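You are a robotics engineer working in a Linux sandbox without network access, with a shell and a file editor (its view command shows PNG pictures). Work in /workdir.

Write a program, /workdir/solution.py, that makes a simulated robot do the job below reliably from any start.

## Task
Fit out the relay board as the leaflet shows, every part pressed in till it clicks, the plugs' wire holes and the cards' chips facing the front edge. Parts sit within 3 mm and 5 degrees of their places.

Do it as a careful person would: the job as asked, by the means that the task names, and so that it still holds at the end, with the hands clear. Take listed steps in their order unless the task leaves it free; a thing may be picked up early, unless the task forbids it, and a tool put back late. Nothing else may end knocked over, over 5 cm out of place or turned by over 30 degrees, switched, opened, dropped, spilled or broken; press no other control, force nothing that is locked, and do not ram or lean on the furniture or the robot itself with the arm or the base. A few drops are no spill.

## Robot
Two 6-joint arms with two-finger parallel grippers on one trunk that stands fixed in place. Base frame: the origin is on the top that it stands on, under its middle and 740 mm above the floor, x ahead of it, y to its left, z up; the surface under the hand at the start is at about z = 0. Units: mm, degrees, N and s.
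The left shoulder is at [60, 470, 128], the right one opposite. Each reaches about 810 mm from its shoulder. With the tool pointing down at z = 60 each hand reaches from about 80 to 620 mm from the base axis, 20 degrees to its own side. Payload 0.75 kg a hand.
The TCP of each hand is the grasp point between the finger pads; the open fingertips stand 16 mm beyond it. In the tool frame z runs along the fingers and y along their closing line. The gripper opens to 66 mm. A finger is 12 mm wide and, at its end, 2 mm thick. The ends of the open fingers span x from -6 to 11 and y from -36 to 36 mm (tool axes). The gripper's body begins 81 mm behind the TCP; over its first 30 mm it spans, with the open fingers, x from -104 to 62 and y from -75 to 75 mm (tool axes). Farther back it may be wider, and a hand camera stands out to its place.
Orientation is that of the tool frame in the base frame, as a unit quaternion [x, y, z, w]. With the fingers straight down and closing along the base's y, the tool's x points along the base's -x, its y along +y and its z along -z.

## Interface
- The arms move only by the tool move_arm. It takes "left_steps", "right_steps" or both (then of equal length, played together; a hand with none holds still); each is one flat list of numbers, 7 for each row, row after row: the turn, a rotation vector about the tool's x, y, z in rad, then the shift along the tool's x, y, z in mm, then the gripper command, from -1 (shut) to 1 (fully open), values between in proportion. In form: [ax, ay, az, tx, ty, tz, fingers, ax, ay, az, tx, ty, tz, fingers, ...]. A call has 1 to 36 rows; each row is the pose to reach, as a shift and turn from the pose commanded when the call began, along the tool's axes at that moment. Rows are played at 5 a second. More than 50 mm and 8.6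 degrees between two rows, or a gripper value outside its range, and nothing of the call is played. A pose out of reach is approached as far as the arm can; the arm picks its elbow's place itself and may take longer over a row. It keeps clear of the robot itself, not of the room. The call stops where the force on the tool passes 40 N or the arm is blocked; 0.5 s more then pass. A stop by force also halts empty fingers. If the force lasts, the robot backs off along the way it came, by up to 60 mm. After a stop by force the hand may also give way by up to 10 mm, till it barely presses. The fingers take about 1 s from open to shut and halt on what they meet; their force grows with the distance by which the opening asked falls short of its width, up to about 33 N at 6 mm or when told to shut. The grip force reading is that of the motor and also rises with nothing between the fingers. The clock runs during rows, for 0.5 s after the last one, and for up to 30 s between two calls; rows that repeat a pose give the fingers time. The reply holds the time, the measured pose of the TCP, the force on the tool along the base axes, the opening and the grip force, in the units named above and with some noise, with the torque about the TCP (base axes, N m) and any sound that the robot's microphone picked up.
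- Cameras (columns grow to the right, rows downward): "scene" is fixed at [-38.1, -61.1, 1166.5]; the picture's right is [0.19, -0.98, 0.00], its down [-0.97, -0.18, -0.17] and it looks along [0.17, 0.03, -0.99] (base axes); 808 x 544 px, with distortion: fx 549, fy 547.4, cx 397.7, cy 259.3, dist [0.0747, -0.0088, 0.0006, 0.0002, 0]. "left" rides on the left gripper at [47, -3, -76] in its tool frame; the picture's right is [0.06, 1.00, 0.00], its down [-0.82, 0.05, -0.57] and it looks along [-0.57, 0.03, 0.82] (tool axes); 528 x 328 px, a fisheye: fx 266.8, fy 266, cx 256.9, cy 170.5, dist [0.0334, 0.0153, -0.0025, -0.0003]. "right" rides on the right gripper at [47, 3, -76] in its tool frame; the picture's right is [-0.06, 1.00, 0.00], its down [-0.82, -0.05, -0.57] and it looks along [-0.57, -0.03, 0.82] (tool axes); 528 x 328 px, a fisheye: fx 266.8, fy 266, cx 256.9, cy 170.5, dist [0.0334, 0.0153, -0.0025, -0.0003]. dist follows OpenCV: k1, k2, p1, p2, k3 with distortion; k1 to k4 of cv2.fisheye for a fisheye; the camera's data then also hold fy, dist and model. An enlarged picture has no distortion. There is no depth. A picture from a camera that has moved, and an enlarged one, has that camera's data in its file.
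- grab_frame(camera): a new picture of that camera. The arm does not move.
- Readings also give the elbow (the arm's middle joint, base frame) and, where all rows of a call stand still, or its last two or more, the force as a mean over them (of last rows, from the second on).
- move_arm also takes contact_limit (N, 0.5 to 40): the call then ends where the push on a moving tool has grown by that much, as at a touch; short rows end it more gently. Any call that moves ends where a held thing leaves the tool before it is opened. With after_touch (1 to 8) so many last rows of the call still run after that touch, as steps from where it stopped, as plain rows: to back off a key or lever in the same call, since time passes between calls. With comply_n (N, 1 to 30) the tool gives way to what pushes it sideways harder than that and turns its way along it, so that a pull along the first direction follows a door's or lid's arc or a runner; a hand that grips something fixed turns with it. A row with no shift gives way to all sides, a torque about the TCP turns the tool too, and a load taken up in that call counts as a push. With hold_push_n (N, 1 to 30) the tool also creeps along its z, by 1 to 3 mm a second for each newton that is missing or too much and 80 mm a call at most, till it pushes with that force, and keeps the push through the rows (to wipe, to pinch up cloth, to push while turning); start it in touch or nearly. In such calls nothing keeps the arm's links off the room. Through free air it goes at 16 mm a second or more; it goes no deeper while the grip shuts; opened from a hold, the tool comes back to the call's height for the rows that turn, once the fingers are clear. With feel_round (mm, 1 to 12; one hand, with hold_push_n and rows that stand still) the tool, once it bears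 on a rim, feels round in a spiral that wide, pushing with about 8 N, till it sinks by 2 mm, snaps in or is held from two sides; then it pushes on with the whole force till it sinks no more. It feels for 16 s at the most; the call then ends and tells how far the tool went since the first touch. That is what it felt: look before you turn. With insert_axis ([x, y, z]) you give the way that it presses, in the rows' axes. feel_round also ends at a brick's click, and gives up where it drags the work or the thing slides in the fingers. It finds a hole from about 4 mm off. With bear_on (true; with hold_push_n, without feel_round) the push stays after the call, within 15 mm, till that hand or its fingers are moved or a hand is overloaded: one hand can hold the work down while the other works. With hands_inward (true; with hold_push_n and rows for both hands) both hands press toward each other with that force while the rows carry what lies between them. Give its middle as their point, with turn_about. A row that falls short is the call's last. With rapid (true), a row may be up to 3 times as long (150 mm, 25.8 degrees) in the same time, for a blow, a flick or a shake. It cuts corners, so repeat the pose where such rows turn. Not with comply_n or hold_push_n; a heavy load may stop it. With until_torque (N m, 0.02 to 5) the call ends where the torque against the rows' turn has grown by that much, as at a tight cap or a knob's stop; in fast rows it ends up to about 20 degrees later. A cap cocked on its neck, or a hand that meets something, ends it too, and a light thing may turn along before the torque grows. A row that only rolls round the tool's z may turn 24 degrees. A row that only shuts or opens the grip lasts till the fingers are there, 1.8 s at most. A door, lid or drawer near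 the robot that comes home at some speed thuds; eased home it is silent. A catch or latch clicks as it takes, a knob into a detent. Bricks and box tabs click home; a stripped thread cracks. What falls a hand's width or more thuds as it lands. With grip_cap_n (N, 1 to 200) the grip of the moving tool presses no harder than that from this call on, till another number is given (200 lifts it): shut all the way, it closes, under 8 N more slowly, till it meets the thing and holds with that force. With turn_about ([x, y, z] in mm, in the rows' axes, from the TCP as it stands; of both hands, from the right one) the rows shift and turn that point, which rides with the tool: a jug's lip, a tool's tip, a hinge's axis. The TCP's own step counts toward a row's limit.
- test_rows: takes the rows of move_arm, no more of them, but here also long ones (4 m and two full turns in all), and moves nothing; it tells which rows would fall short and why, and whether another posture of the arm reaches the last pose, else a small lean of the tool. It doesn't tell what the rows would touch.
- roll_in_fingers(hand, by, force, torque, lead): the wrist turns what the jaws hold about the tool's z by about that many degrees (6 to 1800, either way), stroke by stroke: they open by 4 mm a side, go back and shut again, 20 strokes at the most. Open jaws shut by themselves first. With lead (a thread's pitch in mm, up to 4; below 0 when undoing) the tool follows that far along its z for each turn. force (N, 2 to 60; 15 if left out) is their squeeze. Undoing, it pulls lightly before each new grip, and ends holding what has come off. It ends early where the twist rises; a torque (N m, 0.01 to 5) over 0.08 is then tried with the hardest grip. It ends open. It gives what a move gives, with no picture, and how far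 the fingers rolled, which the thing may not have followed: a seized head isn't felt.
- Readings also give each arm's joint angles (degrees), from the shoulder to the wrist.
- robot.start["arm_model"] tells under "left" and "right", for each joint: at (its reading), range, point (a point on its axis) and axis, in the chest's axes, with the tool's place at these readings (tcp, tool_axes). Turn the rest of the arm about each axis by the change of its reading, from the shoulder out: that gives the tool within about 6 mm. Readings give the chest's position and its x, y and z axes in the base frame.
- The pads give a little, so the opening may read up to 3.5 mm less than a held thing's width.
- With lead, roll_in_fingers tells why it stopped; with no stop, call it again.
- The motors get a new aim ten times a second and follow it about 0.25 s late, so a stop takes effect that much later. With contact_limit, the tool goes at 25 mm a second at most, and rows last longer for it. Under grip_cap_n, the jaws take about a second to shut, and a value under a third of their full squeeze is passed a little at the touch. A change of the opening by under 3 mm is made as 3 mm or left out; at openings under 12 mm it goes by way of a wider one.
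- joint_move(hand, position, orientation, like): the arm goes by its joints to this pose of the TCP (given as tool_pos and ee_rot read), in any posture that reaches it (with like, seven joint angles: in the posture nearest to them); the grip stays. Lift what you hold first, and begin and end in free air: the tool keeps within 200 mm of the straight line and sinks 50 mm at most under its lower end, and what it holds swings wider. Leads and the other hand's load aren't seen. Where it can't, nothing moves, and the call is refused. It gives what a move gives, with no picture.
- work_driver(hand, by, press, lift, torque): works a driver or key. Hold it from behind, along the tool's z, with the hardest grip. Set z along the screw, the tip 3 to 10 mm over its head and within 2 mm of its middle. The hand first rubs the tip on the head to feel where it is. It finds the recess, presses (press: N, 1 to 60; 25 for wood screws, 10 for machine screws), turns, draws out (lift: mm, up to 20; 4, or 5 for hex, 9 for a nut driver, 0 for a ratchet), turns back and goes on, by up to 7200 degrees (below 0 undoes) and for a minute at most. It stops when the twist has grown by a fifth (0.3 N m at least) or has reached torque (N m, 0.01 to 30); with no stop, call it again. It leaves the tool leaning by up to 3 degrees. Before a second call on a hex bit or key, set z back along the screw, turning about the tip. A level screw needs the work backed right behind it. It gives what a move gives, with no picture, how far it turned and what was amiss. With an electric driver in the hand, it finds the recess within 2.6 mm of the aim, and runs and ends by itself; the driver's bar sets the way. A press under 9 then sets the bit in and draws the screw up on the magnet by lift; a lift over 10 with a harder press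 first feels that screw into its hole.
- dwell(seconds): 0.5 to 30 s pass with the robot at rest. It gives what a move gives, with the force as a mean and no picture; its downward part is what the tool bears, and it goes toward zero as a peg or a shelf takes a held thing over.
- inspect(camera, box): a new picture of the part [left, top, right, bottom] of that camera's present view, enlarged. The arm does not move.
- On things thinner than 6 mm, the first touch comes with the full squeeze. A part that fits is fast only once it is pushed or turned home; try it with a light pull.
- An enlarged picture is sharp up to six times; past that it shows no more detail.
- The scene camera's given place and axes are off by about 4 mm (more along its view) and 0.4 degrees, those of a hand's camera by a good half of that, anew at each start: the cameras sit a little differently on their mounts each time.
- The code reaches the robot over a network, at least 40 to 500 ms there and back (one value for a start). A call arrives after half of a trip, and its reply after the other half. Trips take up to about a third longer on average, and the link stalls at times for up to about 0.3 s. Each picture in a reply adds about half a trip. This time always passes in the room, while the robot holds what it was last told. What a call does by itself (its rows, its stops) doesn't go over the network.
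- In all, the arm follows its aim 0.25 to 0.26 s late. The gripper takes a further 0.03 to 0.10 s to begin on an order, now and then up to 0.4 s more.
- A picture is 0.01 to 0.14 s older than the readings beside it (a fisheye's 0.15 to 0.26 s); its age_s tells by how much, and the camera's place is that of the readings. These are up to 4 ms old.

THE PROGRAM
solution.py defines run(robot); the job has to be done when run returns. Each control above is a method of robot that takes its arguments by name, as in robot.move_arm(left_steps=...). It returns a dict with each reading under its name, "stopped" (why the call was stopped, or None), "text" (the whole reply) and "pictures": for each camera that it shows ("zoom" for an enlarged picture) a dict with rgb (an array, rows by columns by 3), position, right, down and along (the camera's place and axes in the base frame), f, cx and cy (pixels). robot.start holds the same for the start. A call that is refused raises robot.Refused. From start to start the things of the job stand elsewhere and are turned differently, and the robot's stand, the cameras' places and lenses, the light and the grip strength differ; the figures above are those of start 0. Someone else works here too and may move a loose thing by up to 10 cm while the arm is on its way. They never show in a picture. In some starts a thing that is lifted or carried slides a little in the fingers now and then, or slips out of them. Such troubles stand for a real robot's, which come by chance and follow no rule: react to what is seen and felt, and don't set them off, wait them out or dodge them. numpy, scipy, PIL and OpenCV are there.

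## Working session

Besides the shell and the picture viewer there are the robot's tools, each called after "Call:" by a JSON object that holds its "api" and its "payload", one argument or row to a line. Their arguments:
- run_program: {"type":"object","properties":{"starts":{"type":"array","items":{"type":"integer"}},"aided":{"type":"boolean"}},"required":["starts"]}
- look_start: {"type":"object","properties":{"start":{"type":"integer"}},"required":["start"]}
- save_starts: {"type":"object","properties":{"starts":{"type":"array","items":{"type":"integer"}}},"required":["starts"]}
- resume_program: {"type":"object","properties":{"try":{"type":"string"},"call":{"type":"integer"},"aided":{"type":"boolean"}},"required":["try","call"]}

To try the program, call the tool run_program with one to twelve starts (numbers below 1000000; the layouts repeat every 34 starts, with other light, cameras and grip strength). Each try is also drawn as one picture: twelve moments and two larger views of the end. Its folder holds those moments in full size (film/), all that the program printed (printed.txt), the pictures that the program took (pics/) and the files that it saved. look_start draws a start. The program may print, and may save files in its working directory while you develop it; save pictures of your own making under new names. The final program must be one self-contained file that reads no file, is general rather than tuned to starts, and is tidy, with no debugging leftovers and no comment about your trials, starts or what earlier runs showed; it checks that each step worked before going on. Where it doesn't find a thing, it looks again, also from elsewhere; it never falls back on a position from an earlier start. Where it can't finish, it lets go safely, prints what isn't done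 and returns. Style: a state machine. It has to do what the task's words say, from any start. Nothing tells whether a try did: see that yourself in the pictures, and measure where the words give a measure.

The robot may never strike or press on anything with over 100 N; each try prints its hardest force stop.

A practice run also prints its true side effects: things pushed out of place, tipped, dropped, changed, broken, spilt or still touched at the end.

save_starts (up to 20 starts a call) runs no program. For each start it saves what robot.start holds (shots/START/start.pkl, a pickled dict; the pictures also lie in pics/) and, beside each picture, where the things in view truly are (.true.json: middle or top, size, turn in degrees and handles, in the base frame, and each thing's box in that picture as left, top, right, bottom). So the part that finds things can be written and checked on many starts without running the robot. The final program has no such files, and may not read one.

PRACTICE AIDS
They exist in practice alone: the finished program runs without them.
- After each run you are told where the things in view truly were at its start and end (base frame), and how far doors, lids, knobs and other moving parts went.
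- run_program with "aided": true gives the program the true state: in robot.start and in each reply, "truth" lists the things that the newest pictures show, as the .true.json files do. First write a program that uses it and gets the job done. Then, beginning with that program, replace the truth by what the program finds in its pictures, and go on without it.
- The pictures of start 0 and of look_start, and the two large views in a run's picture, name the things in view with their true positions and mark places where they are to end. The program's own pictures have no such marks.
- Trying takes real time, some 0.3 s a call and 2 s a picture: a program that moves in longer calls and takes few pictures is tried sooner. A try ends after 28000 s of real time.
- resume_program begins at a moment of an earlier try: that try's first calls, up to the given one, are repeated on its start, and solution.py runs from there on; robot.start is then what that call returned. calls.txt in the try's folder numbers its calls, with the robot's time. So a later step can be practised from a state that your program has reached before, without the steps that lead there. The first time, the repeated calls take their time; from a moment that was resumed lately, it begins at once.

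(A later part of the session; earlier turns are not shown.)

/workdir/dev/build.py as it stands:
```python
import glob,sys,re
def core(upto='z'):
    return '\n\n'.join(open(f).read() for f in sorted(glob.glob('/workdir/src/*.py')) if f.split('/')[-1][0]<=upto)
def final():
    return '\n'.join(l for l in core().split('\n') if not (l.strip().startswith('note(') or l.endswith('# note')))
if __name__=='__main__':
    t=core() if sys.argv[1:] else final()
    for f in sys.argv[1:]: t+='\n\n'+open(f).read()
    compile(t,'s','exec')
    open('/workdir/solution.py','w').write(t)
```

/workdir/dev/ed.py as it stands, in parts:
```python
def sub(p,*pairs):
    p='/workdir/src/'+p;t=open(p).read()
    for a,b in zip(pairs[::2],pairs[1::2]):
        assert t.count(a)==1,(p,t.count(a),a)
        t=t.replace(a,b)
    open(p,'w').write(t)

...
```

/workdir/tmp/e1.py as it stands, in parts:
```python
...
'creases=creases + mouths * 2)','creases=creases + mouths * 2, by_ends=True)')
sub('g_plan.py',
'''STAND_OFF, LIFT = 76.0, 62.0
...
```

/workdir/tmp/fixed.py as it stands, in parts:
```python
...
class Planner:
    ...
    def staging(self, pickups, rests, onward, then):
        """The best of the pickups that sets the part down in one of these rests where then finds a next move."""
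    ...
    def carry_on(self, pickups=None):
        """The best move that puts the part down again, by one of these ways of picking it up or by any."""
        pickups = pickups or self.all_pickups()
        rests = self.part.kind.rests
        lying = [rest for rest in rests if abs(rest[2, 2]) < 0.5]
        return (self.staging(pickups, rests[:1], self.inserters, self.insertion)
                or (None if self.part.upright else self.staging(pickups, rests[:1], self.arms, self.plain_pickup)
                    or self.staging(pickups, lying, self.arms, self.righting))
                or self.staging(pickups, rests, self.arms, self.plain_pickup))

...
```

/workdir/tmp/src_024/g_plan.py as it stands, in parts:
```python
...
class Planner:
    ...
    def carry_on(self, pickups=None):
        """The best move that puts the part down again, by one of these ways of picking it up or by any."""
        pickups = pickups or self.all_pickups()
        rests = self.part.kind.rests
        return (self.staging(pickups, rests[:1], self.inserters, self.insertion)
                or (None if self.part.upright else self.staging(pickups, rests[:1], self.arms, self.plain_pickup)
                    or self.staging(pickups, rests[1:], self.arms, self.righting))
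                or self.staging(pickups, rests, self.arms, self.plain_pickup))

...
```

```bash
cd /workdir/dev; python - <<'E'
from ed import *
sub('g_plan.py','''        rests = self.part.kind.rests
        return (''','''        rests = self.part.kind.rests
        lying = [rest for rest in rests if abs(rest[2, 2]) < 0.5]
        return (''','self.staging(pickups, rests[1:], self.arms, self.righting)','self.staging(pickups, lying, self.arms, self.righting)')
E
python build.py; cd ..; cmp solution.py tmp/fixed.py && echo built; diff tmp/final_025.py solution.py; python dev/lint.py | head -3; for d in runs/01[678]_* runs/02[1235-7]_*; do tail -1 $d/calls.txt | awk '{print $1}'; done | sort -n | tail -8 | tr '\n' ' '
```

```text
built
1462a1463
>         lying = [rest for rest in rests if abs(rest[2, 2]) < 0.5]
1465c1466
<                     or self.staging(pickups, rests[1:], self.arms, self.righting))
---
>                     or self.staging(pickups, lying, self.arms, self.righting))
unused def __post_init__
attrs never read set()
[(283, '# Its frame lies in the middle of its top face, x toward the rear edge and y to the left.'), (410, 'STIFFNESS = np.array([1.15, 5.0, 5.0, 1.2, 2.0, 0.3])  # N m for each degree that a joint is held off its command'), (775, "# A part's frame lies in the middle of its foot, z toward its top, x toward its back, y along its width.")]
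1400 1428 1459 1475 1489 1569 1910 3316 
```

Call:
{"api": "run_program", "payload": {
  "starts": [370,374,375,376,377,378,379,380,381,382,383]
}}

```text
start 370: the program ran to its end; ended at 1717 s after 1209 calls; force stops 0; side effects: none; picture: runs/028_start370/film.png
truly, at the start (base frame, mm): blue relay middle [199.0, 209.0, 11.0], turned -87.0 degrees; orange relay middle [366.0, 295.0, 17.0], turned -135.0 degrees; orange relay middle [337.0, 235.0, 11.0], turned 118.0 degrees; blue relay middle [131.0, 345.0, 11.0], turned -157.0 degrees; pink fuse middle [200.0, 462.0, 7.0], turned -94.0 degrees; green fuse middle [273.0, 248.0, 7.0], turned -38.0 degrees; red fuse middle [67.0, 111.0, 7.0], turned 29.0 degrees; yellow fuse middle [158.0, 267.0, 7.0], turned -44.0 degrees; three-way terminal plug middle [198.0, -296.0, 13.0], turned -42.0 degrees; five-way terminal plug middle [65.0, -339.0, 9.0], turned -75.0 degrees; two-way terminal plug middle [300.0, -210.0, 8.0], turned -128.0 degrees; four-way terminal plug middle [276.0, -280.0, 9.0], turned 6.0 degrees; green control card middle [235.0, -225.0, 23.0], turned -63.0 degrees; blue network card middle [101.0, -197.0, 23.0], turned -87.0 degrees; silver converter middle [364.0, -220.0, 10.0], turned 100.0 degrees; heat sink middle [96.0, 211.0, 12.0], turned -166.0 degrees
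truly, at the end (base frame, mm): blue relay middle [282.0, 116.0, 43.0], turned 90.0 degrees; orange relay middle [282.0, 61.0, 43.0], turned 90.0 degrees; orange relay middle [282.0, 6.0, 43.0], turned 90.0 degrees; blue relay middle [282.0, -49.0, 43.0], turned 90.0 degrees; pink fuse middle [232.0, 116.0, 39.0], turned 90.0 degrees; green fuse middle [232.0, 61.0, 39.0], turned 90.0 degrees; red fuse middle [232.0, 6.0, 39.0], turned 90.0 degrees; yellow fuse middle [232.0, -49.0, 39.0], turned 90.0 degrees; three-way terminal plug middle [182.0, 116.0, 38.0], turned -90.0 degrees; five-way terminal plug middle [182.0, 61.0, 38.0], turned -90.0 degrees; two-way terminal plug middle [182.0, 6.0, 38.0], turned -90.0 degrees; four-way terminal plug middle [182.0, -49.0, 38.0], turned -90.0 degrees; green control card middle [313.0, -108.0, 49.0], turned -90.0 degrees; blue network card middle [238.0, -108.0, 49.0], turned -90.0 degrees; silver converter middle [333.0, -25.0, 35.0], turned 90.0 degrees; heat sink middle [333.0, 52.0, 41.0], turned 90.0 degrees
All parts are in.

start 374: the program ran to its end; ended at 1493 s after 1091 calls; force stops 0; side effects: none; picture: runs/028_start374/film.png
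truly, at the start (base frame, mm): blue relay middle [114.0, 207.0, 17.0], turned -119.0 degrees; orange relay middle [151.0, 316.0, 11.0], turned 10.0 degrees; orange relay middle [259.0, 277.0, 17.0], turned -115.0 degrees; blue relay middle [338.0, 493.0, 17.0], turned -83.0 degrees; pink fuse middle [231.0, 337.0, 7.0], turned 93.0 degrees; green fuse middle [341.0, 260.0, 7.0], turned -127.0 degrees; red fuse middle [66.0, 265.0, 7.0], turned -147.0 degrees; yellow fuse middle [378.0, 450.0, 7.0], turned -65.0 degrees; three-way terminal plug middle [238.0, -156.0, 9.0], turned -134.0 degrees; five-way terminal plug middle [70.0, -305.0, 13.0], turned -129.0 degrees; two-way terminal plug middle [193.0, -173.0, 13.0], turned -86.0 degrees; four-way terminal plug middle [101.0, -214.0, 9.0], turned -161.0 degrees; green control card middle [247.0, -227.0, 23.0], turned -95.0 degrees; blue network card middle [359.0, -199.0, 23.0], turned -112.0 degrees; silver converter middle [84.0, -134.0, 10.0], turned -176.0 degrees; heat sink middle [435.0, 399.0, 12.0], turned -33.0 degrees
truly, at the end (base frame, mm): blue relay middle [282.0, 166.0, 43.0], turned 90.0 degrees; orange relay middle [282.0, 56.0, 43.0], turned 90.0 degrees; orange relay middle [282.0, 111.0, 43.0], turned 90.0 degrees; blue relay middle [282.0, 1.0, 43.0], turned -90.0 degrees; pink fuse middle [232.0, 166.0, 39.0], turned 90.0 degrees; green fuse middle [232.0, 111.0, 39.0], turned 90.0 degrees; red fuse middle [232.0, 56.0, 39.0], turned 90.0 degrees; yellow fuse middle [232.0, 1.0, 39.0], turned 90.0 degrees; three-way terminal plug middle [182.0, 166.0, 38.0], turned -90.0 degrees; five-way terminal plug middle [182.0, 111.0, 38.0], turned -90.0 degrees; two-way terminal plug middle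 [182.0, 56.0, 38.0], turned -90.0 degrees; four-way terminal plug middle [182.0, 1.0, 38.0], turned -90.0 degrees; green control card middle [313.0, -58.0, 49.0], turned -90.0 degrees; blue network card middle [238.0, -58.0, 49.0], turned -90.0 degrees; silver converter middle [333.0, 25.0, 35.0], turned -90.0 degrees; heat sink middle [333.0, 102.0, 41.0], turned 90.0 degrees
All parts are in.

start 375: the program ran to its end; ended at 1781 s after 1214 calls; force stops 0; side effects: none; picture: runs/028_start375/film.png
truly, at the start (base frame, mm): blue relay middle [197.0, 205.0, 11.0], turned -93.0 degrees; orange relay middle [342.0, 290.0, 17.0], turned -105.0 degrees; orange relay middle [268.0, 278.0, 11.0], turned -111.0 degrees; blue relay middle [260.0, 483.0, 11.0], turned 99.0 degrees; pink fuse middle [14.0, 280.0, 7.0], turned -36.0 degrees; green fuse middle [500.0, 359.0, 7.0], turned 70.0 degrees; red fuse middle [137.0, 364.0, 7.0], turned 131.0 degrees; yellow fuse middle [412.0, 290.0, 7.0], turned 166.0 degrees; three-way terminal plug middle [132.0, -172.0, 9.0], turned -122.0 degrees; five-way terminal plug middle [139.0, -322.0, 9.0], turned -85.0 degrees; two-way terminal plug middle [202.0, -205.0, 13.0], turned -88.0 degrees; four-way terminal plug middle [229.0, -329.0, 13.0], turned -136.0 degrees; green control card middle [329.0, -272.0, 23.0], turned -106.0 degrees; blue network card middle [302.0, -356.0, 5.0], turned 132.0 degrees; silver converter middle [394.0, -282.0, 10.0], turned -10.0 degrees; heat sink middle [308.0, 368.0, 12.0], turned 109.0 degrees
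truly, at the end (base frame, mm): blue relay middle [332.0, 116.0, 43.0], turned 90.0 degrees; orange relay middle [332.0, 61.0, 43.0], turned -90.0 degrees; orange relay middle [332.0, 6.0, 43.0], turned 91.0 degrees; blue relay middle [332.0, -49.0, 43.0], turned -90.0 degrees; pink fuse middle [282.0, 116.0, 39.0], turned 90.0 degrees; green fuse middle [282.0, 61.0, 39.0], turned 90.0 degrees; red fuse middle [282.0, 6.0, 39.0], turned 90.0 degrees; yellow fuse middle [282.0, -49.0, 39.0], turned -89.0 degrees; three-way terminal plug middle [232.0, 116.0, 38.0], turned -90.0 degrees; five-way terminal plug middle [232.0, 61.0, 38.0], turned -90.0 degrees; two-way terminal plug middle [232.0, 6.0, 38.0], turned -90.0 degrees; four-way terminal plug middle [232.0, -49.0, 38.0], turned -90.0 degrees; green control card middle [363.0, -108.0, 49.0], turned -90.0 degrees; blue network card middle [288.0, -108.0, 49.0], turned -90.0 degrees; silver converter middle [383.0, -25.0, 35.0], turned -90.0 degrees; heat sink middle [383.0, 112.0, 41.0], turned 90.0 degrees
All parts are in.

start 376: the program ran to its end; ended at 1632 s after 1220 calls; force stops 0; side effects: none; picture: runs/028_start376/film.png
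truly, at the start (base frame, mm): blue relay middle [159.0, 200.0, 17.0], turned -121.0 degrees; orange relay middle [307.0, 244.0, 17.0], turned -79.0 degrees; orange relay middle [179.0, 365.0, 17.0], turned -93.0 degrees; blue relay middle [345.0, 496.0, 11.0], turned 164.0 degrees; pink fuse middle [109.0, 143.0, 7.0], turned 39.0 degrees; green fuse middle [69.0, 59.0, 7.0], turned -86.0 degrees; red fuse middle [387.0, 251.0, 7.0], turned 109.0 degrees; yellow fuse middle [133.0, 372.0, 7.0], turned -105.0 degrees; three-way terminal plug middle [318.0, -205.0, 13.0], turned -48.0 degrees; five-way terminal plug middle [284.0, -523.0, 9.0], turned 178.0 degrees; two-way terminal plug middle [187.0, -232.0, 13.0], turned -59.0 degrees; four-way terminal plug middle [99.0, -259.0, 9.0], turned -30.0 degrees; green control card middle [264.0, -216.0, 23.0], turned -73.0 degrees; blue network card middle [321.0, -305.0, 5.0], turned 108.0 degrees; silver converter middle [131.0, -97.0, 10.0], turned -14.0 degrees; heat sink middle [441.0, -2.0, 12.0], turned 96.0 degrees
truly, at the end (base frame, mm): blue relay middle [332.0, 116.0, 43.0], turned 90.0 degrees; orange relay middle [332.0, 61.0, 43.0], turned -90.0 degrees; orange relay middle [332.0, 6.0, 43.0], turned -90.0 degrees; blue relay middle [332.0, -49.0, 43.0], turned 90.0 degrees; pink fuse middle [282.0, 116.0, 39.0], turned 89.0 degrees; green fuse middle [282.0, 61.0, 39.0], turned 90.0 degrees; red fuse middle [282.0, 6.0, 39.0], turned 90.0 degrees; yellow fuse middle [282.0, -49.0, 39.0], turned -90.0 degrees; three-way terminal plug middle [232.0, 116.0, 38.0], turned -90.0 degrees; five-way terminal plug middle [232.0, 61.0, 38.0], turned -90.0 degrees; two-way terminal plug middle [232.0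, 6.0, 38.0], turned -90.0 degrees; four-way terminal plug middle [232.0, -49.0, 38.0], turned -90.0 degrees; green control card middle [363.0, -108.0, 49.0], turned -90.0 degrees; blue network card middle [288.0, -108.0, 49.0], turned -90.0 degrees; silver converter middle [383.0, -25.0, 35.0], turned -90.0 degrees; heat sink middle [383.0, 52.0, 41.0], turned 90.0 degrees
All parts are in.

start 377: the program ran to its end; ended at 1862 s after 1146 calls; force stops 0; side effects: none; picture: runs/028_start377/film.png
truly, at the start (base frame, mm): blue relay middle [374.0, 112.0, 17.0], turned -69.0 degrees; orange relay middle [365.0, 165.0, 17.0], turned -91.0 degrees; orange relay middle [249.0, 192.0, 11.0], turned 159.0 degrees; blue relay middle [347.0, 410.0, 11.0], turned -94.0 degrees; pink fuse middle [457.0, 83.0, 7.0], turned -151.0 degrees; green fuse middle [245.0, 308.0, 7.0], turned 14.0 degrees; red fuse middle [84.0, -34.0, 7.0], turned 6.0 degrees; yellow fuse middle [320.0, 190.0, 7.0], turned -36.0 degrees; three-way terminal plug middle [211.0, -393.0, 13.0], turned -108.0 degrees; five-way terminal plug middle [202.0, -573.0, 9.0], turned -45.0 degrees; two-way terminal plug middle [80.0, -226.0, 8.0], turned -159.0 degrees; four-way terminal plug middle [131.0, -333.0, 13.0], turned -73.0 degrees; green control card middle [276.0, -350.0, 23.0], turned -94.0 degrees; blue network card middle [361.0, -427.0, 5.0], turned 30.0 degrees; silver converter middle [399.0, -328.0, 10.0], turned 50.0 degrees; heat sink middle [78.0, 335.0, 12.0], turned 80.0 degrees
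truly, at the end (base frame, mm): blue relay middle [332.0, 16.0, 43.0], turned -90.0 degrees; orange relay middle [332.0, -39.0, 43.0], turned -90.0 degrees; orange relay middle [332.0, -94.0, 43.0], turned 90.0 degrees; blue relay middle [332.0, -149.0, 43.0], turned 90.0 degrees; pink fuse middle [282.0, 16.0, 39.0], turned 90.0 degrees; green fuse middle [282.0, -39.0, 39.0], turned -90.0 degrees; red fuse middle [282.0, -94.0, 39.0], turned 90.0 degrees; yellow fuse middle [282.0, -149.0, 39.0], turned 90.0 degrees; three-way terminal plug middle [232.0, 16.0, 38.0], turned -90.0 degrees; five-way terminal plug middle [232.0, -39.0, 38.0], turned -90.0 degrees; two-way terminal plug middle [232.0, -94.0, 38.0], turned -90.0 degrees; four-way terminal plug middle [232.0, -149.0, 38.0], turned -90.0 degrees; green control card middle [363.0, -208.0, 49.0], turned -90.0 degrees; blue network card middle [288.0, -208.0, 49.0], turned -90.0 degrees; silver converter middle [383.0, -125.0, 35.0], turned -90.0 degrees; heat sink middle [383.0, -48.0, 41.0], turned -90.0 degrees
All parts are in.

start 378: the program ran to its end; ended at 1768 s after 1162 calls; force stops 0; side effects: none; picture: runs/028_start378/film.png
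truly, at the start (base frame, mm): blue relay middle [159.0, 122.0, 17.0], turned -90.0 degrees; orange relay middle [416.0, 305.0, 11.0], turned 137.0 degrees; orange relay middle [234.0, 357.0, 17.0], turned -76.0 degrees; blue relay middle [278.0, 417.0, 11.0], turned 34.0 degrees; pink fuse middle [85.0, 119.0, 7.0], turned -4.0 degrees; green fuse middle [484.0, 276.0, 7.0], turned 33.0 degrees; red fuse middle [33.0, 305.0, 7.0], turned -131.0 degrees; yellow fuse middle [278.0, 229.0, 7.0], turned 131.0 degrees; three-way terminal plug middle [141.0, -148.0, 9.0], turned 154.0 degrees; five-way terminal plug middle [184.0, -387.0, 9.0], turned -169.0 degrees; two-way terminal plug middle [232.0, -243.0, 8.0], turned 138.0 degrees; four-way terminal plug middle [120.0, -297.0, 13.0], turned -114.0 degrees; green control card middle [310.0, -228.0, 5.0], turned -82.0 degrees; blue network card middle [409.0, -317.0, 23.0], turned -64.0 degrees; silver converter middle [402.0, -244.0, 10.0], turned 97.0 degrees; heat sink middle [438.0, 213.0, 12.0], turned -76.0 degrees
truly, at the end (base frame, mm): blue relay middle [332.0, 116.0, 43.0], turned -90.0 degrees; orange relay middle [332.0, 6.0, 43.0], turned 90.0 degrees; orange relay middle [332.0, 61.0, 43.0], turned -90.0 degrees; blue relay middle [332.0, -49.0, 43.0], turned -90.0 degrees; pink fuse middle [282.0, 116.0, 39.0], turned 90.0 degrees; green fuse middle [282.0, 61.0, 39.0], turned 90.0 degrees; red fuse middle [282.0, 6.0, 39.0], turned 90.0 degrees; yellow fuse middle [282.0, -49.0, 39.0], turned -90.0 degrees; three-way terminal plug middle [232.0, 116.0, 38.0], turned -90.0 degrees; five-way terminal plug middle [232.0, 61.0, 38.0], turned -90.0 degrees; two-way terminal plug middle [232.0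, 6.0, 38.0], turned -90.0 degrees; four-way terminal plug middle [232.0, -49.0, 38.0], turned -90.0 degrees; green control card middle [363.0, -108.0, 49.0], turned -90.0 degrees; blue network card middle [288.0, -108.0, 49.0], turned -90.0 degrees; silver converter middle [383.0, -25.0, 35.0], turned 90.0 degrees; heat sink middle [383.0, 112.0, 41.0], turned 90.0 degrees
All parts are in.

start 379: the program ran to its end; ended at 1843 s after 1034 calls; force stops 0; side effects: none; picture: runs/028_start379/film.png
truly, at the start (base frame, mm): blue relay middle [304.0, 130.0, 17.0], turned -74.0 degrees; orange relay middle [223.0, 177.0, 17.0], turned -114.0 degrees; orange relay middle [388.0, 262.0, 11.0], turned 106.0 degrees; blue relay middle [254.0, 298.0, 11.0], turned -44.0 degrees; pink fuse middle [431.0, 165.0, 7.0], turned -39.0 degrees; green fuse middle [68.0, 74.0, 7.0], turned 95.0 degrees; red fuse middle [34.0, 298.0, 7.0], turned -78.0 degrees; yellow fuse middle [452.0, -93.0, 7.0], turned 30.0 degrees; three-way terminal plug middle [128.0, -270.0, 13.0], turned -60.0 degrees; five-way terminal plug middle [285.0, -523.0, 13.0], turned -73.0 degrees; two-way terminal plug middle [159.0, -218.0, 13.0], turned -80.0 degrees; four-way terminal plug middle [250.0, -409.0, 9.0], turned 97.0 degrees; green control card middle [267.0, -328.0, 23.0], turned -80.0 degrees; blue network card middle [170.0, -330.0, 23.0], turned -111.0 degrees; silver converter middle [101.0, -141.0, 10.0], turned -103.0 degrees; heat sink middle [161.0, 258.0, 12.0], turned -179.0 degrees
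truly, at the end (base frame, mm): blue relay middle [332.0, 16.0, 43.0], turned 90.0 degrees; orange relay middle [332.0, -39.0, 43.0], turned 90.0 degrees; orange relay middle [332.0, -94.0, 43.0], turned 90.0 degrees; blue relay middle [332.0, -149.0, 43.0], turned 90.0 degrees; pink fuse middle [282.0, 16.0, 39.0], turned 89.0 degrees; green fuse middle [282.0, -39.0, 39.0], turned 90.0 degrees; red fuse middle [282.0, -94.0, 39.0], turned 90.0 degrees; yellow fuse middle [282.0, -149.0, 39.0], turned 90.0 degrees; three-way terminal plug middle [232.0, 16.0, 38.0], turned -91.0 degrees; five-way terminal plug middle [232.0, -39.0, 38.0], turned -90.0 degrees; two-way terminal plug middle [232.0, -94.0, 38.0], turned -90.0 degrees; four-way terminal plug middle [232.0, -149.0, 38.0], turned -90.0 degrees; green control card middle [363.0, -208.0, 49.0], turned -90.0 degrees; blue network card middle [288.0, -208.0, 49.0], turned -90.0 degrees; silver converter middle [383.0, -125.0, 35.0], turned 90.0 degrees; heat sink middle [383.0, 12.0, 41.0], turned -90.0 degrees
All parts are in.

start 380: the program ran to its end; ended at 1498 s after 1079 calls; force stops 0; side effects: none; picture: runs/028_start380/film.png
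truly, at the start (base frame, mm): blue relay middle [145.0, 178.0, 17.0], turned -69.0 degrees; orange relay middle [197.0, 279.0, 11.0], turned -127.0 degrees; orange relay middle [303.0, 335.0, 11.0], turned -75.0 degrees; blue relay middle [380.0, 497.0, 11.0], turned 27.0 degrees; pink fuse middle [506.0, 273.0, 7.0], turned 165.0 degrees; green fuse middle [451.0, 186.0, 7.0], turned -133.0 degrees; red fuse middle [275.0, 210.0, 7.0], turned -147.0 degrees; yellow fuse middle [388.0, 362.0, 7.0], turned -52.0 degrees; three-way terminal plug middle [178.0, -279.0, 13.0], turned -52.0 degrees; five-way terminal plug middle [87.0, -275.0, 13.0], turned -122.0 degrees; two-way terminal plug middle [92.0, -97.0, 13.0], turned -92.0 degrees; four-way terminal plug middle [285.0, -346.0, 9.0], turned -116.0 degrees; green control card middle [339.0, -267.0, 5.0], turned -99.0 degrees; blue network card middle [159.0, -188.0, 23.0], turned -64.0 degrees; silver converter middle [252.0, -505.0, 10.0], turned 104.0 degrees; heat sink middle [381.0, 413.0, 12.0], turned -3.0 degrees
truly, at the end (base frame, mm): blue relay middle [332.0, 116.0, 43.0], turned -90.0 degrees; orange relay middle [332.0, 61.0, 43.0], turned 90.0 degrees; orange relay middle [332.0, 6.0, 43.0], turned 90.0 degrees; blue relay middle [332.0, -49.0, 43.0], turned -90.0 degrees; pink fuse middle [282.0, 116.0, 39.0], turned 90.0 degrees; green fuse middle [282.0, 61.0, 39.0], turned 90.0 degrees; red fuse middle [282.0, 6.0, 39.0], turned 90.0 degrees; yellow fuse middle [282.0, -49.0, 39.0], turned 90.0 degrees; three-way terminal plug middle [232.0, 116.0, 38.0], turned -90.0 degrees; five-way terminal plug middle [232.0, 61.0, 38.0], turned -90.0 degrees; two-way terminal plug middle [232.0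, 6.0, 38.0], turned -90.0 degrees; four-way terminal plug middle [232.0, -49.0, 38.0], turned -90.0 degrees; green control card middle [363.0, -108.0, 49.0], turned -90.0 degrees; blue network card middle [288.0, -108.0, 49.0], turned -90.0 degrees; silver converter middle [383.0, -25.0, 35.0], turned -90.0 degrees; heat sink middle [383.0, 52.0, 41.0], turned 90.0 degrees
All parts are in.

start 381: the program ran to its end; ended at 1682 s after 1135 calls; force stops 0; side effects: none; picture: runs/028_start381/film.png
truly, at the start (base frame, mm): blue relay middle [161.0, 108.0, 17.0], turned -54.0 degrees; orange relay middle [183.0, 172.0, 17.0], turned -121.0 degrees; orange relay middle [227.0, 240.0, 17.0], turned -97.0 degrees; blue relay middle [332.0, 283.0, 17.0], turned -91.0 degrees; pink fuse middle [338.0, 146.0, 7.0], turned -42.0 degrees; green fuse middle [390.0, 181.0, 7.0], turned 85.0 degrees; red fuse middle [114.0, 3.0, 7.0], turned 157.0 degrees; yellow fuse middle [406.0, 105.0, 7.0], turned -54.0 degrees; three-way terminal plug middle [66.0, -321.0, 13.0], turned -78.0 degrees; five-way terminal plug middle [289.0, -530.0, 9.0], turned -63.0 degrees; two-way terminal plug middle [50.0, -207.0, 13.0], turned -97.0 degrees; four-way terminal plug middle [239.0, -324.0, 13.0], turned -88.0 degrees; green control card middle [228.0, -398.0, 5.0], turned -3.0 degrees; blue network card middle [115.0, -330.0, 23.0], turned -57.0 degrees; silver converter middle [299.0, -327.0, 10.0], turned 7.0 degrees; heat sink middle [170.0, 229.0, 12.0], turned -8.0 degrees
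truly, at the end (base frame, mm): blue relay middle [282.0, 16.0, 43.0], turned -90.0 degrees; orange relay middle [282.0, -39.0, 43.0], turned 90.0 degrees; orange relay middle [282.0, -94.0, 43.0], turned -90.0 degrees; blue relay middle [282.0, -149.0, 43.0], turned -90.0 degrees; pink fuse middle [232.0, 16.0, 39.0], turned 90.0 degrees; green fuse middle [232.0, -39.0, 39.0], turned 90.0 degrees; red fuse middle [232.0, -94.0, 39.0], turned 90.0 degrees; yellow fuse middle [232.0, -149.0, 39.0], turned 90.0 degrees; three-way terminal plug middle [182.0, 16.0, 38.0], turned -90.0 degrees; five-way terminal plug middle [182.0, -39.0, 38.0], turned -90.0 degrees; two-way terminal plug middle [182.0, -94.0, 38.0], turned -90.0 degrees; four-way terminal plug middle [182.0, -149.0, 38.0], turned -90.0 degrees; green control card middle [313.0, -208.0, 49.0], turned -90.0 degrees; blue network card middle [238.0, -208.0, 49.0], turned -90.0 degrees; silver converter middle [333.0, -125.0, 35.0], turned -90.0 degrees; heat sink middle [333.0, -48.0, 41.0], turned -90.0 degrees
All parts are in.

start 382: the program ran to its end; ended at 1463 s after 949 calls; force stops 0; side effects: none; picture: runs/028_start382/film.png
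truly, at the start (base frame, mm): blue relay middle [250.0, 258.0, 17.0], turned -95.0 degrees; orange relay middle [202.0, 277.0, 17.0], turned -124.0 degrees; orange relay middle [245.0, 399.0, 17.0], turned -78.0 degrees; blue relay middle [404.0, 338.0, 17.0], turned -49.0 degrees; pink fuse middle [317.0, 324.0, 7.0], turned -141.0 degrees; green fuse middle [408.0, 282.0, 7.0], turned -88.0 degrees; red fuse middle [192.0, 361.0, 7.0], turned -157.0 degrees; yellow fuse middle [127.0, 203.0, 7.0], turned 68.0 degrees; three-way terminal plug middle [127.0, -201.0, 13.0], turned -99.0 degrees; five-way terminal plug middle [268.0, -425.0, 9.0], turned -110.0 degrees; two-way terminal plug middle [251.0, -176.0, 13.0], turned -82.0 degrees; four-way terminal plug middle [157.0, -300.0, 13.0], turned -138.0 degrees; green control card middle [370.0, -193.0, 23.0], turned -110.0 degrees; blue network card middle [285.0, -261.0, 5.0], turned 50.0 degrees; silver converter middle [155.0, -122.0, 10.0], turned 53.0 degrees; heat sink middle [357.0, 500.0, 12.0], turned -40.0 degrees
truly, at the end (base frame, mm): blue relay middle [332.0, 166.0, 43.0], turned 90.0 degrees; orange relay middle [332.0, 111.0, 43.0], turned 90.0 degrees; orange relay middle [332.0, 56.0, 43.0], turned 90.0 degrees; blue relay middle [332.0, 1.0, 43.0], turned -90.0 degrees; pink fuse middle [282.0, 166.0, 39.0], turned 90.0 degrees; green fuse middle [282.0, 111.0, 39.0], turned 90.0 degrees; red fuse middle [282.0, 56.0, 39.0], turned 90.0 degrees; yellow fuse middle [282.0, 1.0, 39.0], turned 90.0 degrees; three-way terminal plug middle [232.0, 166.0, 38.0], turned -91.0 degrees; five-way terminal plug middle [232.0, 111.0, 38.0], turned -90.0 degrees; two-way terminal plug middle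 [232.0, 56.0, 38.0], turned -90.0 degrees; four-way terminal plug middle [232.0, 1.0, 38.0], turned -90.0 degrees; green control card middle [363.0, -58.0, 49.0], turned -90.0 degrees; blue network card middle [288.0, -58.0, 49.0], turned -90.0 degrees; silver converter middle [383.0, 25.0, 35.0], turned 90.0 degrees; heat sink middle [383.0, 102.0, 41.0], turned -90.0 degrees
All parts are in.

start 383: the program ran to its end; ended at 1529 s after 1092 calls; force stops 0; side effects: none; picture: runs/028_start383/film.png
truly, at the start (base frame, mm): blue relay middle [344.0, 168.0, 11.0], turned 69.0 degrees; orange relay middle [283.0, 186.0, 17.0], turned -99.0 degrees; orange relay middle [293.0, 240.0, 11.0], turned -48.0 degrees; blue relay middle [158.0, 324.0, 17.0], turned -50.0 degrees; pink fuse middle [357.0, 368.0, 7.0], turned 3.0 degrees; red fuse middle [141.0, 97.0, 7.0], turned -148.0 degrees; yellow fuse middle [515.0, 252.0, 7.0], turned -14.0 degrees; three-way terminal plug middle [141.0, -204.0, 9.0], turned 73.0 degrees; five-way terminal plug middle [335.0, -451.0, 13.0], turned -133.0 degrees; two-way terminal plug middle [317.0, -273.0, 13.0], turned -102.0 degrees; four-way terminal plug middle [104.0, -319.0, 13.0], turned -96.0 degrees; green control card middle [281.0, -314.0, 23.0], turned -95.0 degrees; blue network card middle [381.0, -279.0, 23.0], turned -80.0 degrees; silver converter middle [156.0, -316.0, 10.0], turned -81.0 degrees; heat sink middle [432.0, 164.0, 12.0], turned 140.0 degrees; heat sink middle [465.0, -17.0, 12.0], turned 32.0 degrees
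truly, at the end (base frame, mm): blue relay middle [332.0, -99.0, 43.0], turned 90.0 degrees; orange relay middle [332.0, 11.0, 43.0], turned -90.0 degrees; orange relay middle [332.0, -44.0, 43.0], turned -89.0 degrees; blue relay middle [332.0, 66.0, 43.0], turned -90.0 degrees; pink fuse middle [282.0, 66.0, 39.0], turned 90.0 degrees; green fuse middle [282.0, 11.0, 39.0], turned 90.0 degrees; red fuse middle [282.0, -44.0, 39.0], turned 90.0 degrees; yellow fuse middle [282.0, -99.0, 39.0], turned 90.0 degrees; three-way terminal plug middle [232.0, 66.0, 38.0], turned -90.0 degrees; five-way terminal plug middle [232.0, 11.0, 38.0], turned -90.0 degrees; two-way terminal plug middle [232.0, -44.0, 38.0], turned -90.0 degrees; four-way terminal plug middle [232.0, -99.0, 38.0], turned -90.0 degrees; green control card middle [363.0, -158.0, 49.0], turned -90.0 degrees; blue network card middle [288.0, -158.0, 49.0], turned -90.0 degrees; silver converter middle [383.0, -75.0, 35.0], turned -90.0 degrees; heat sink middle [383.0, 2.0, 41.0], turned 90.0 degrees
All parts are in.
```

```bash
cd /workdir; python dev/chk.py 028; cmp solution.py runs/028_start383/solution.py && echo "solution.py is the file that was run"
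```

```text
370 17 lateG [] extra []
374 17 lateG [] extra []
375 17 lateG [] extra []
376 19 lateG [887] extra []
     718 988.1 mmmmmiitmimmmmmmmmmmmmJtmmmmmmJ mtttmimmmmm
     884 1172.1 tttmttttttmttttttmtttmiimmmmmmJ tmGtmiitmmi
377 17 lateG [394] extra []
378 17 lateG [] extra []
379 18 lateG [290] extra []
     287 469.0 tmiitmiitmiitmmiimtttmiimmmmmmJ tmGtmiimttt
380 17 lateG [] extra []
381 18 lateG [] extra []
     1031 1487.8 mmmiitmimmmmmmmmJtmiimmmmmmmmmJ mtttmmiimmm
382 17 lateG [] extra []
383 17 lateG [] extra []
solution.py is the file that was run
```

View /workdir/tmp/ends.png

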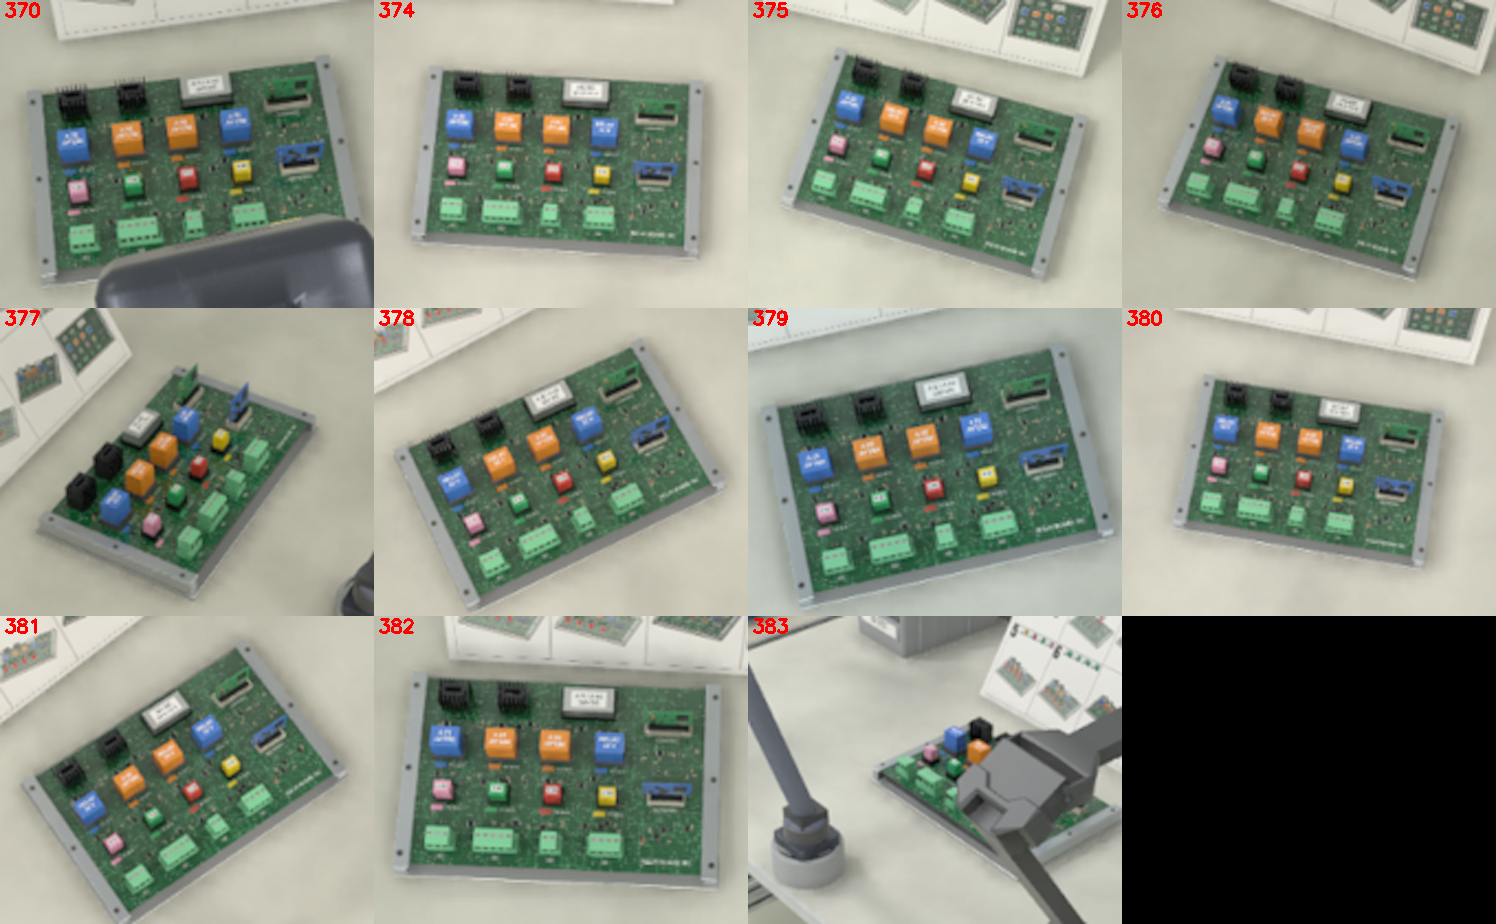

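```bash
cd /workdir && ls -l solution.py && wc -l solution.py && python -m py_compile solution.py && echo compiled && md5sum solution.py && find . -path ./dev -prune -o -name 'solution*.py' -print 2>/dev/null | grep 028 | head -3 | xargs -r md5sum; grep -nE "open\(|pickle|truth|np\.load|imread|imwrite" solution.py | head; ls -d */ | head -20
```

```text
-rw-r--r-- 1 agent agent 104116 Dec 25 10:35 solution.py
2097 solution.py
compiled
9647867092413e937fb5a28c751c232d  solution.py
9647867092413e937fb5a28c751c232d  ./runs/028_start370/solution.py
9647867092413e937fb5a28c751c232d  ./runs/028_start378/solution.py
9647867092413e937fb5a28c751c232d  ./runs/028_start379/solution.py
__pycache__/
dev/
pics/
runs/
shots/
src/
start0/
tmp/
```

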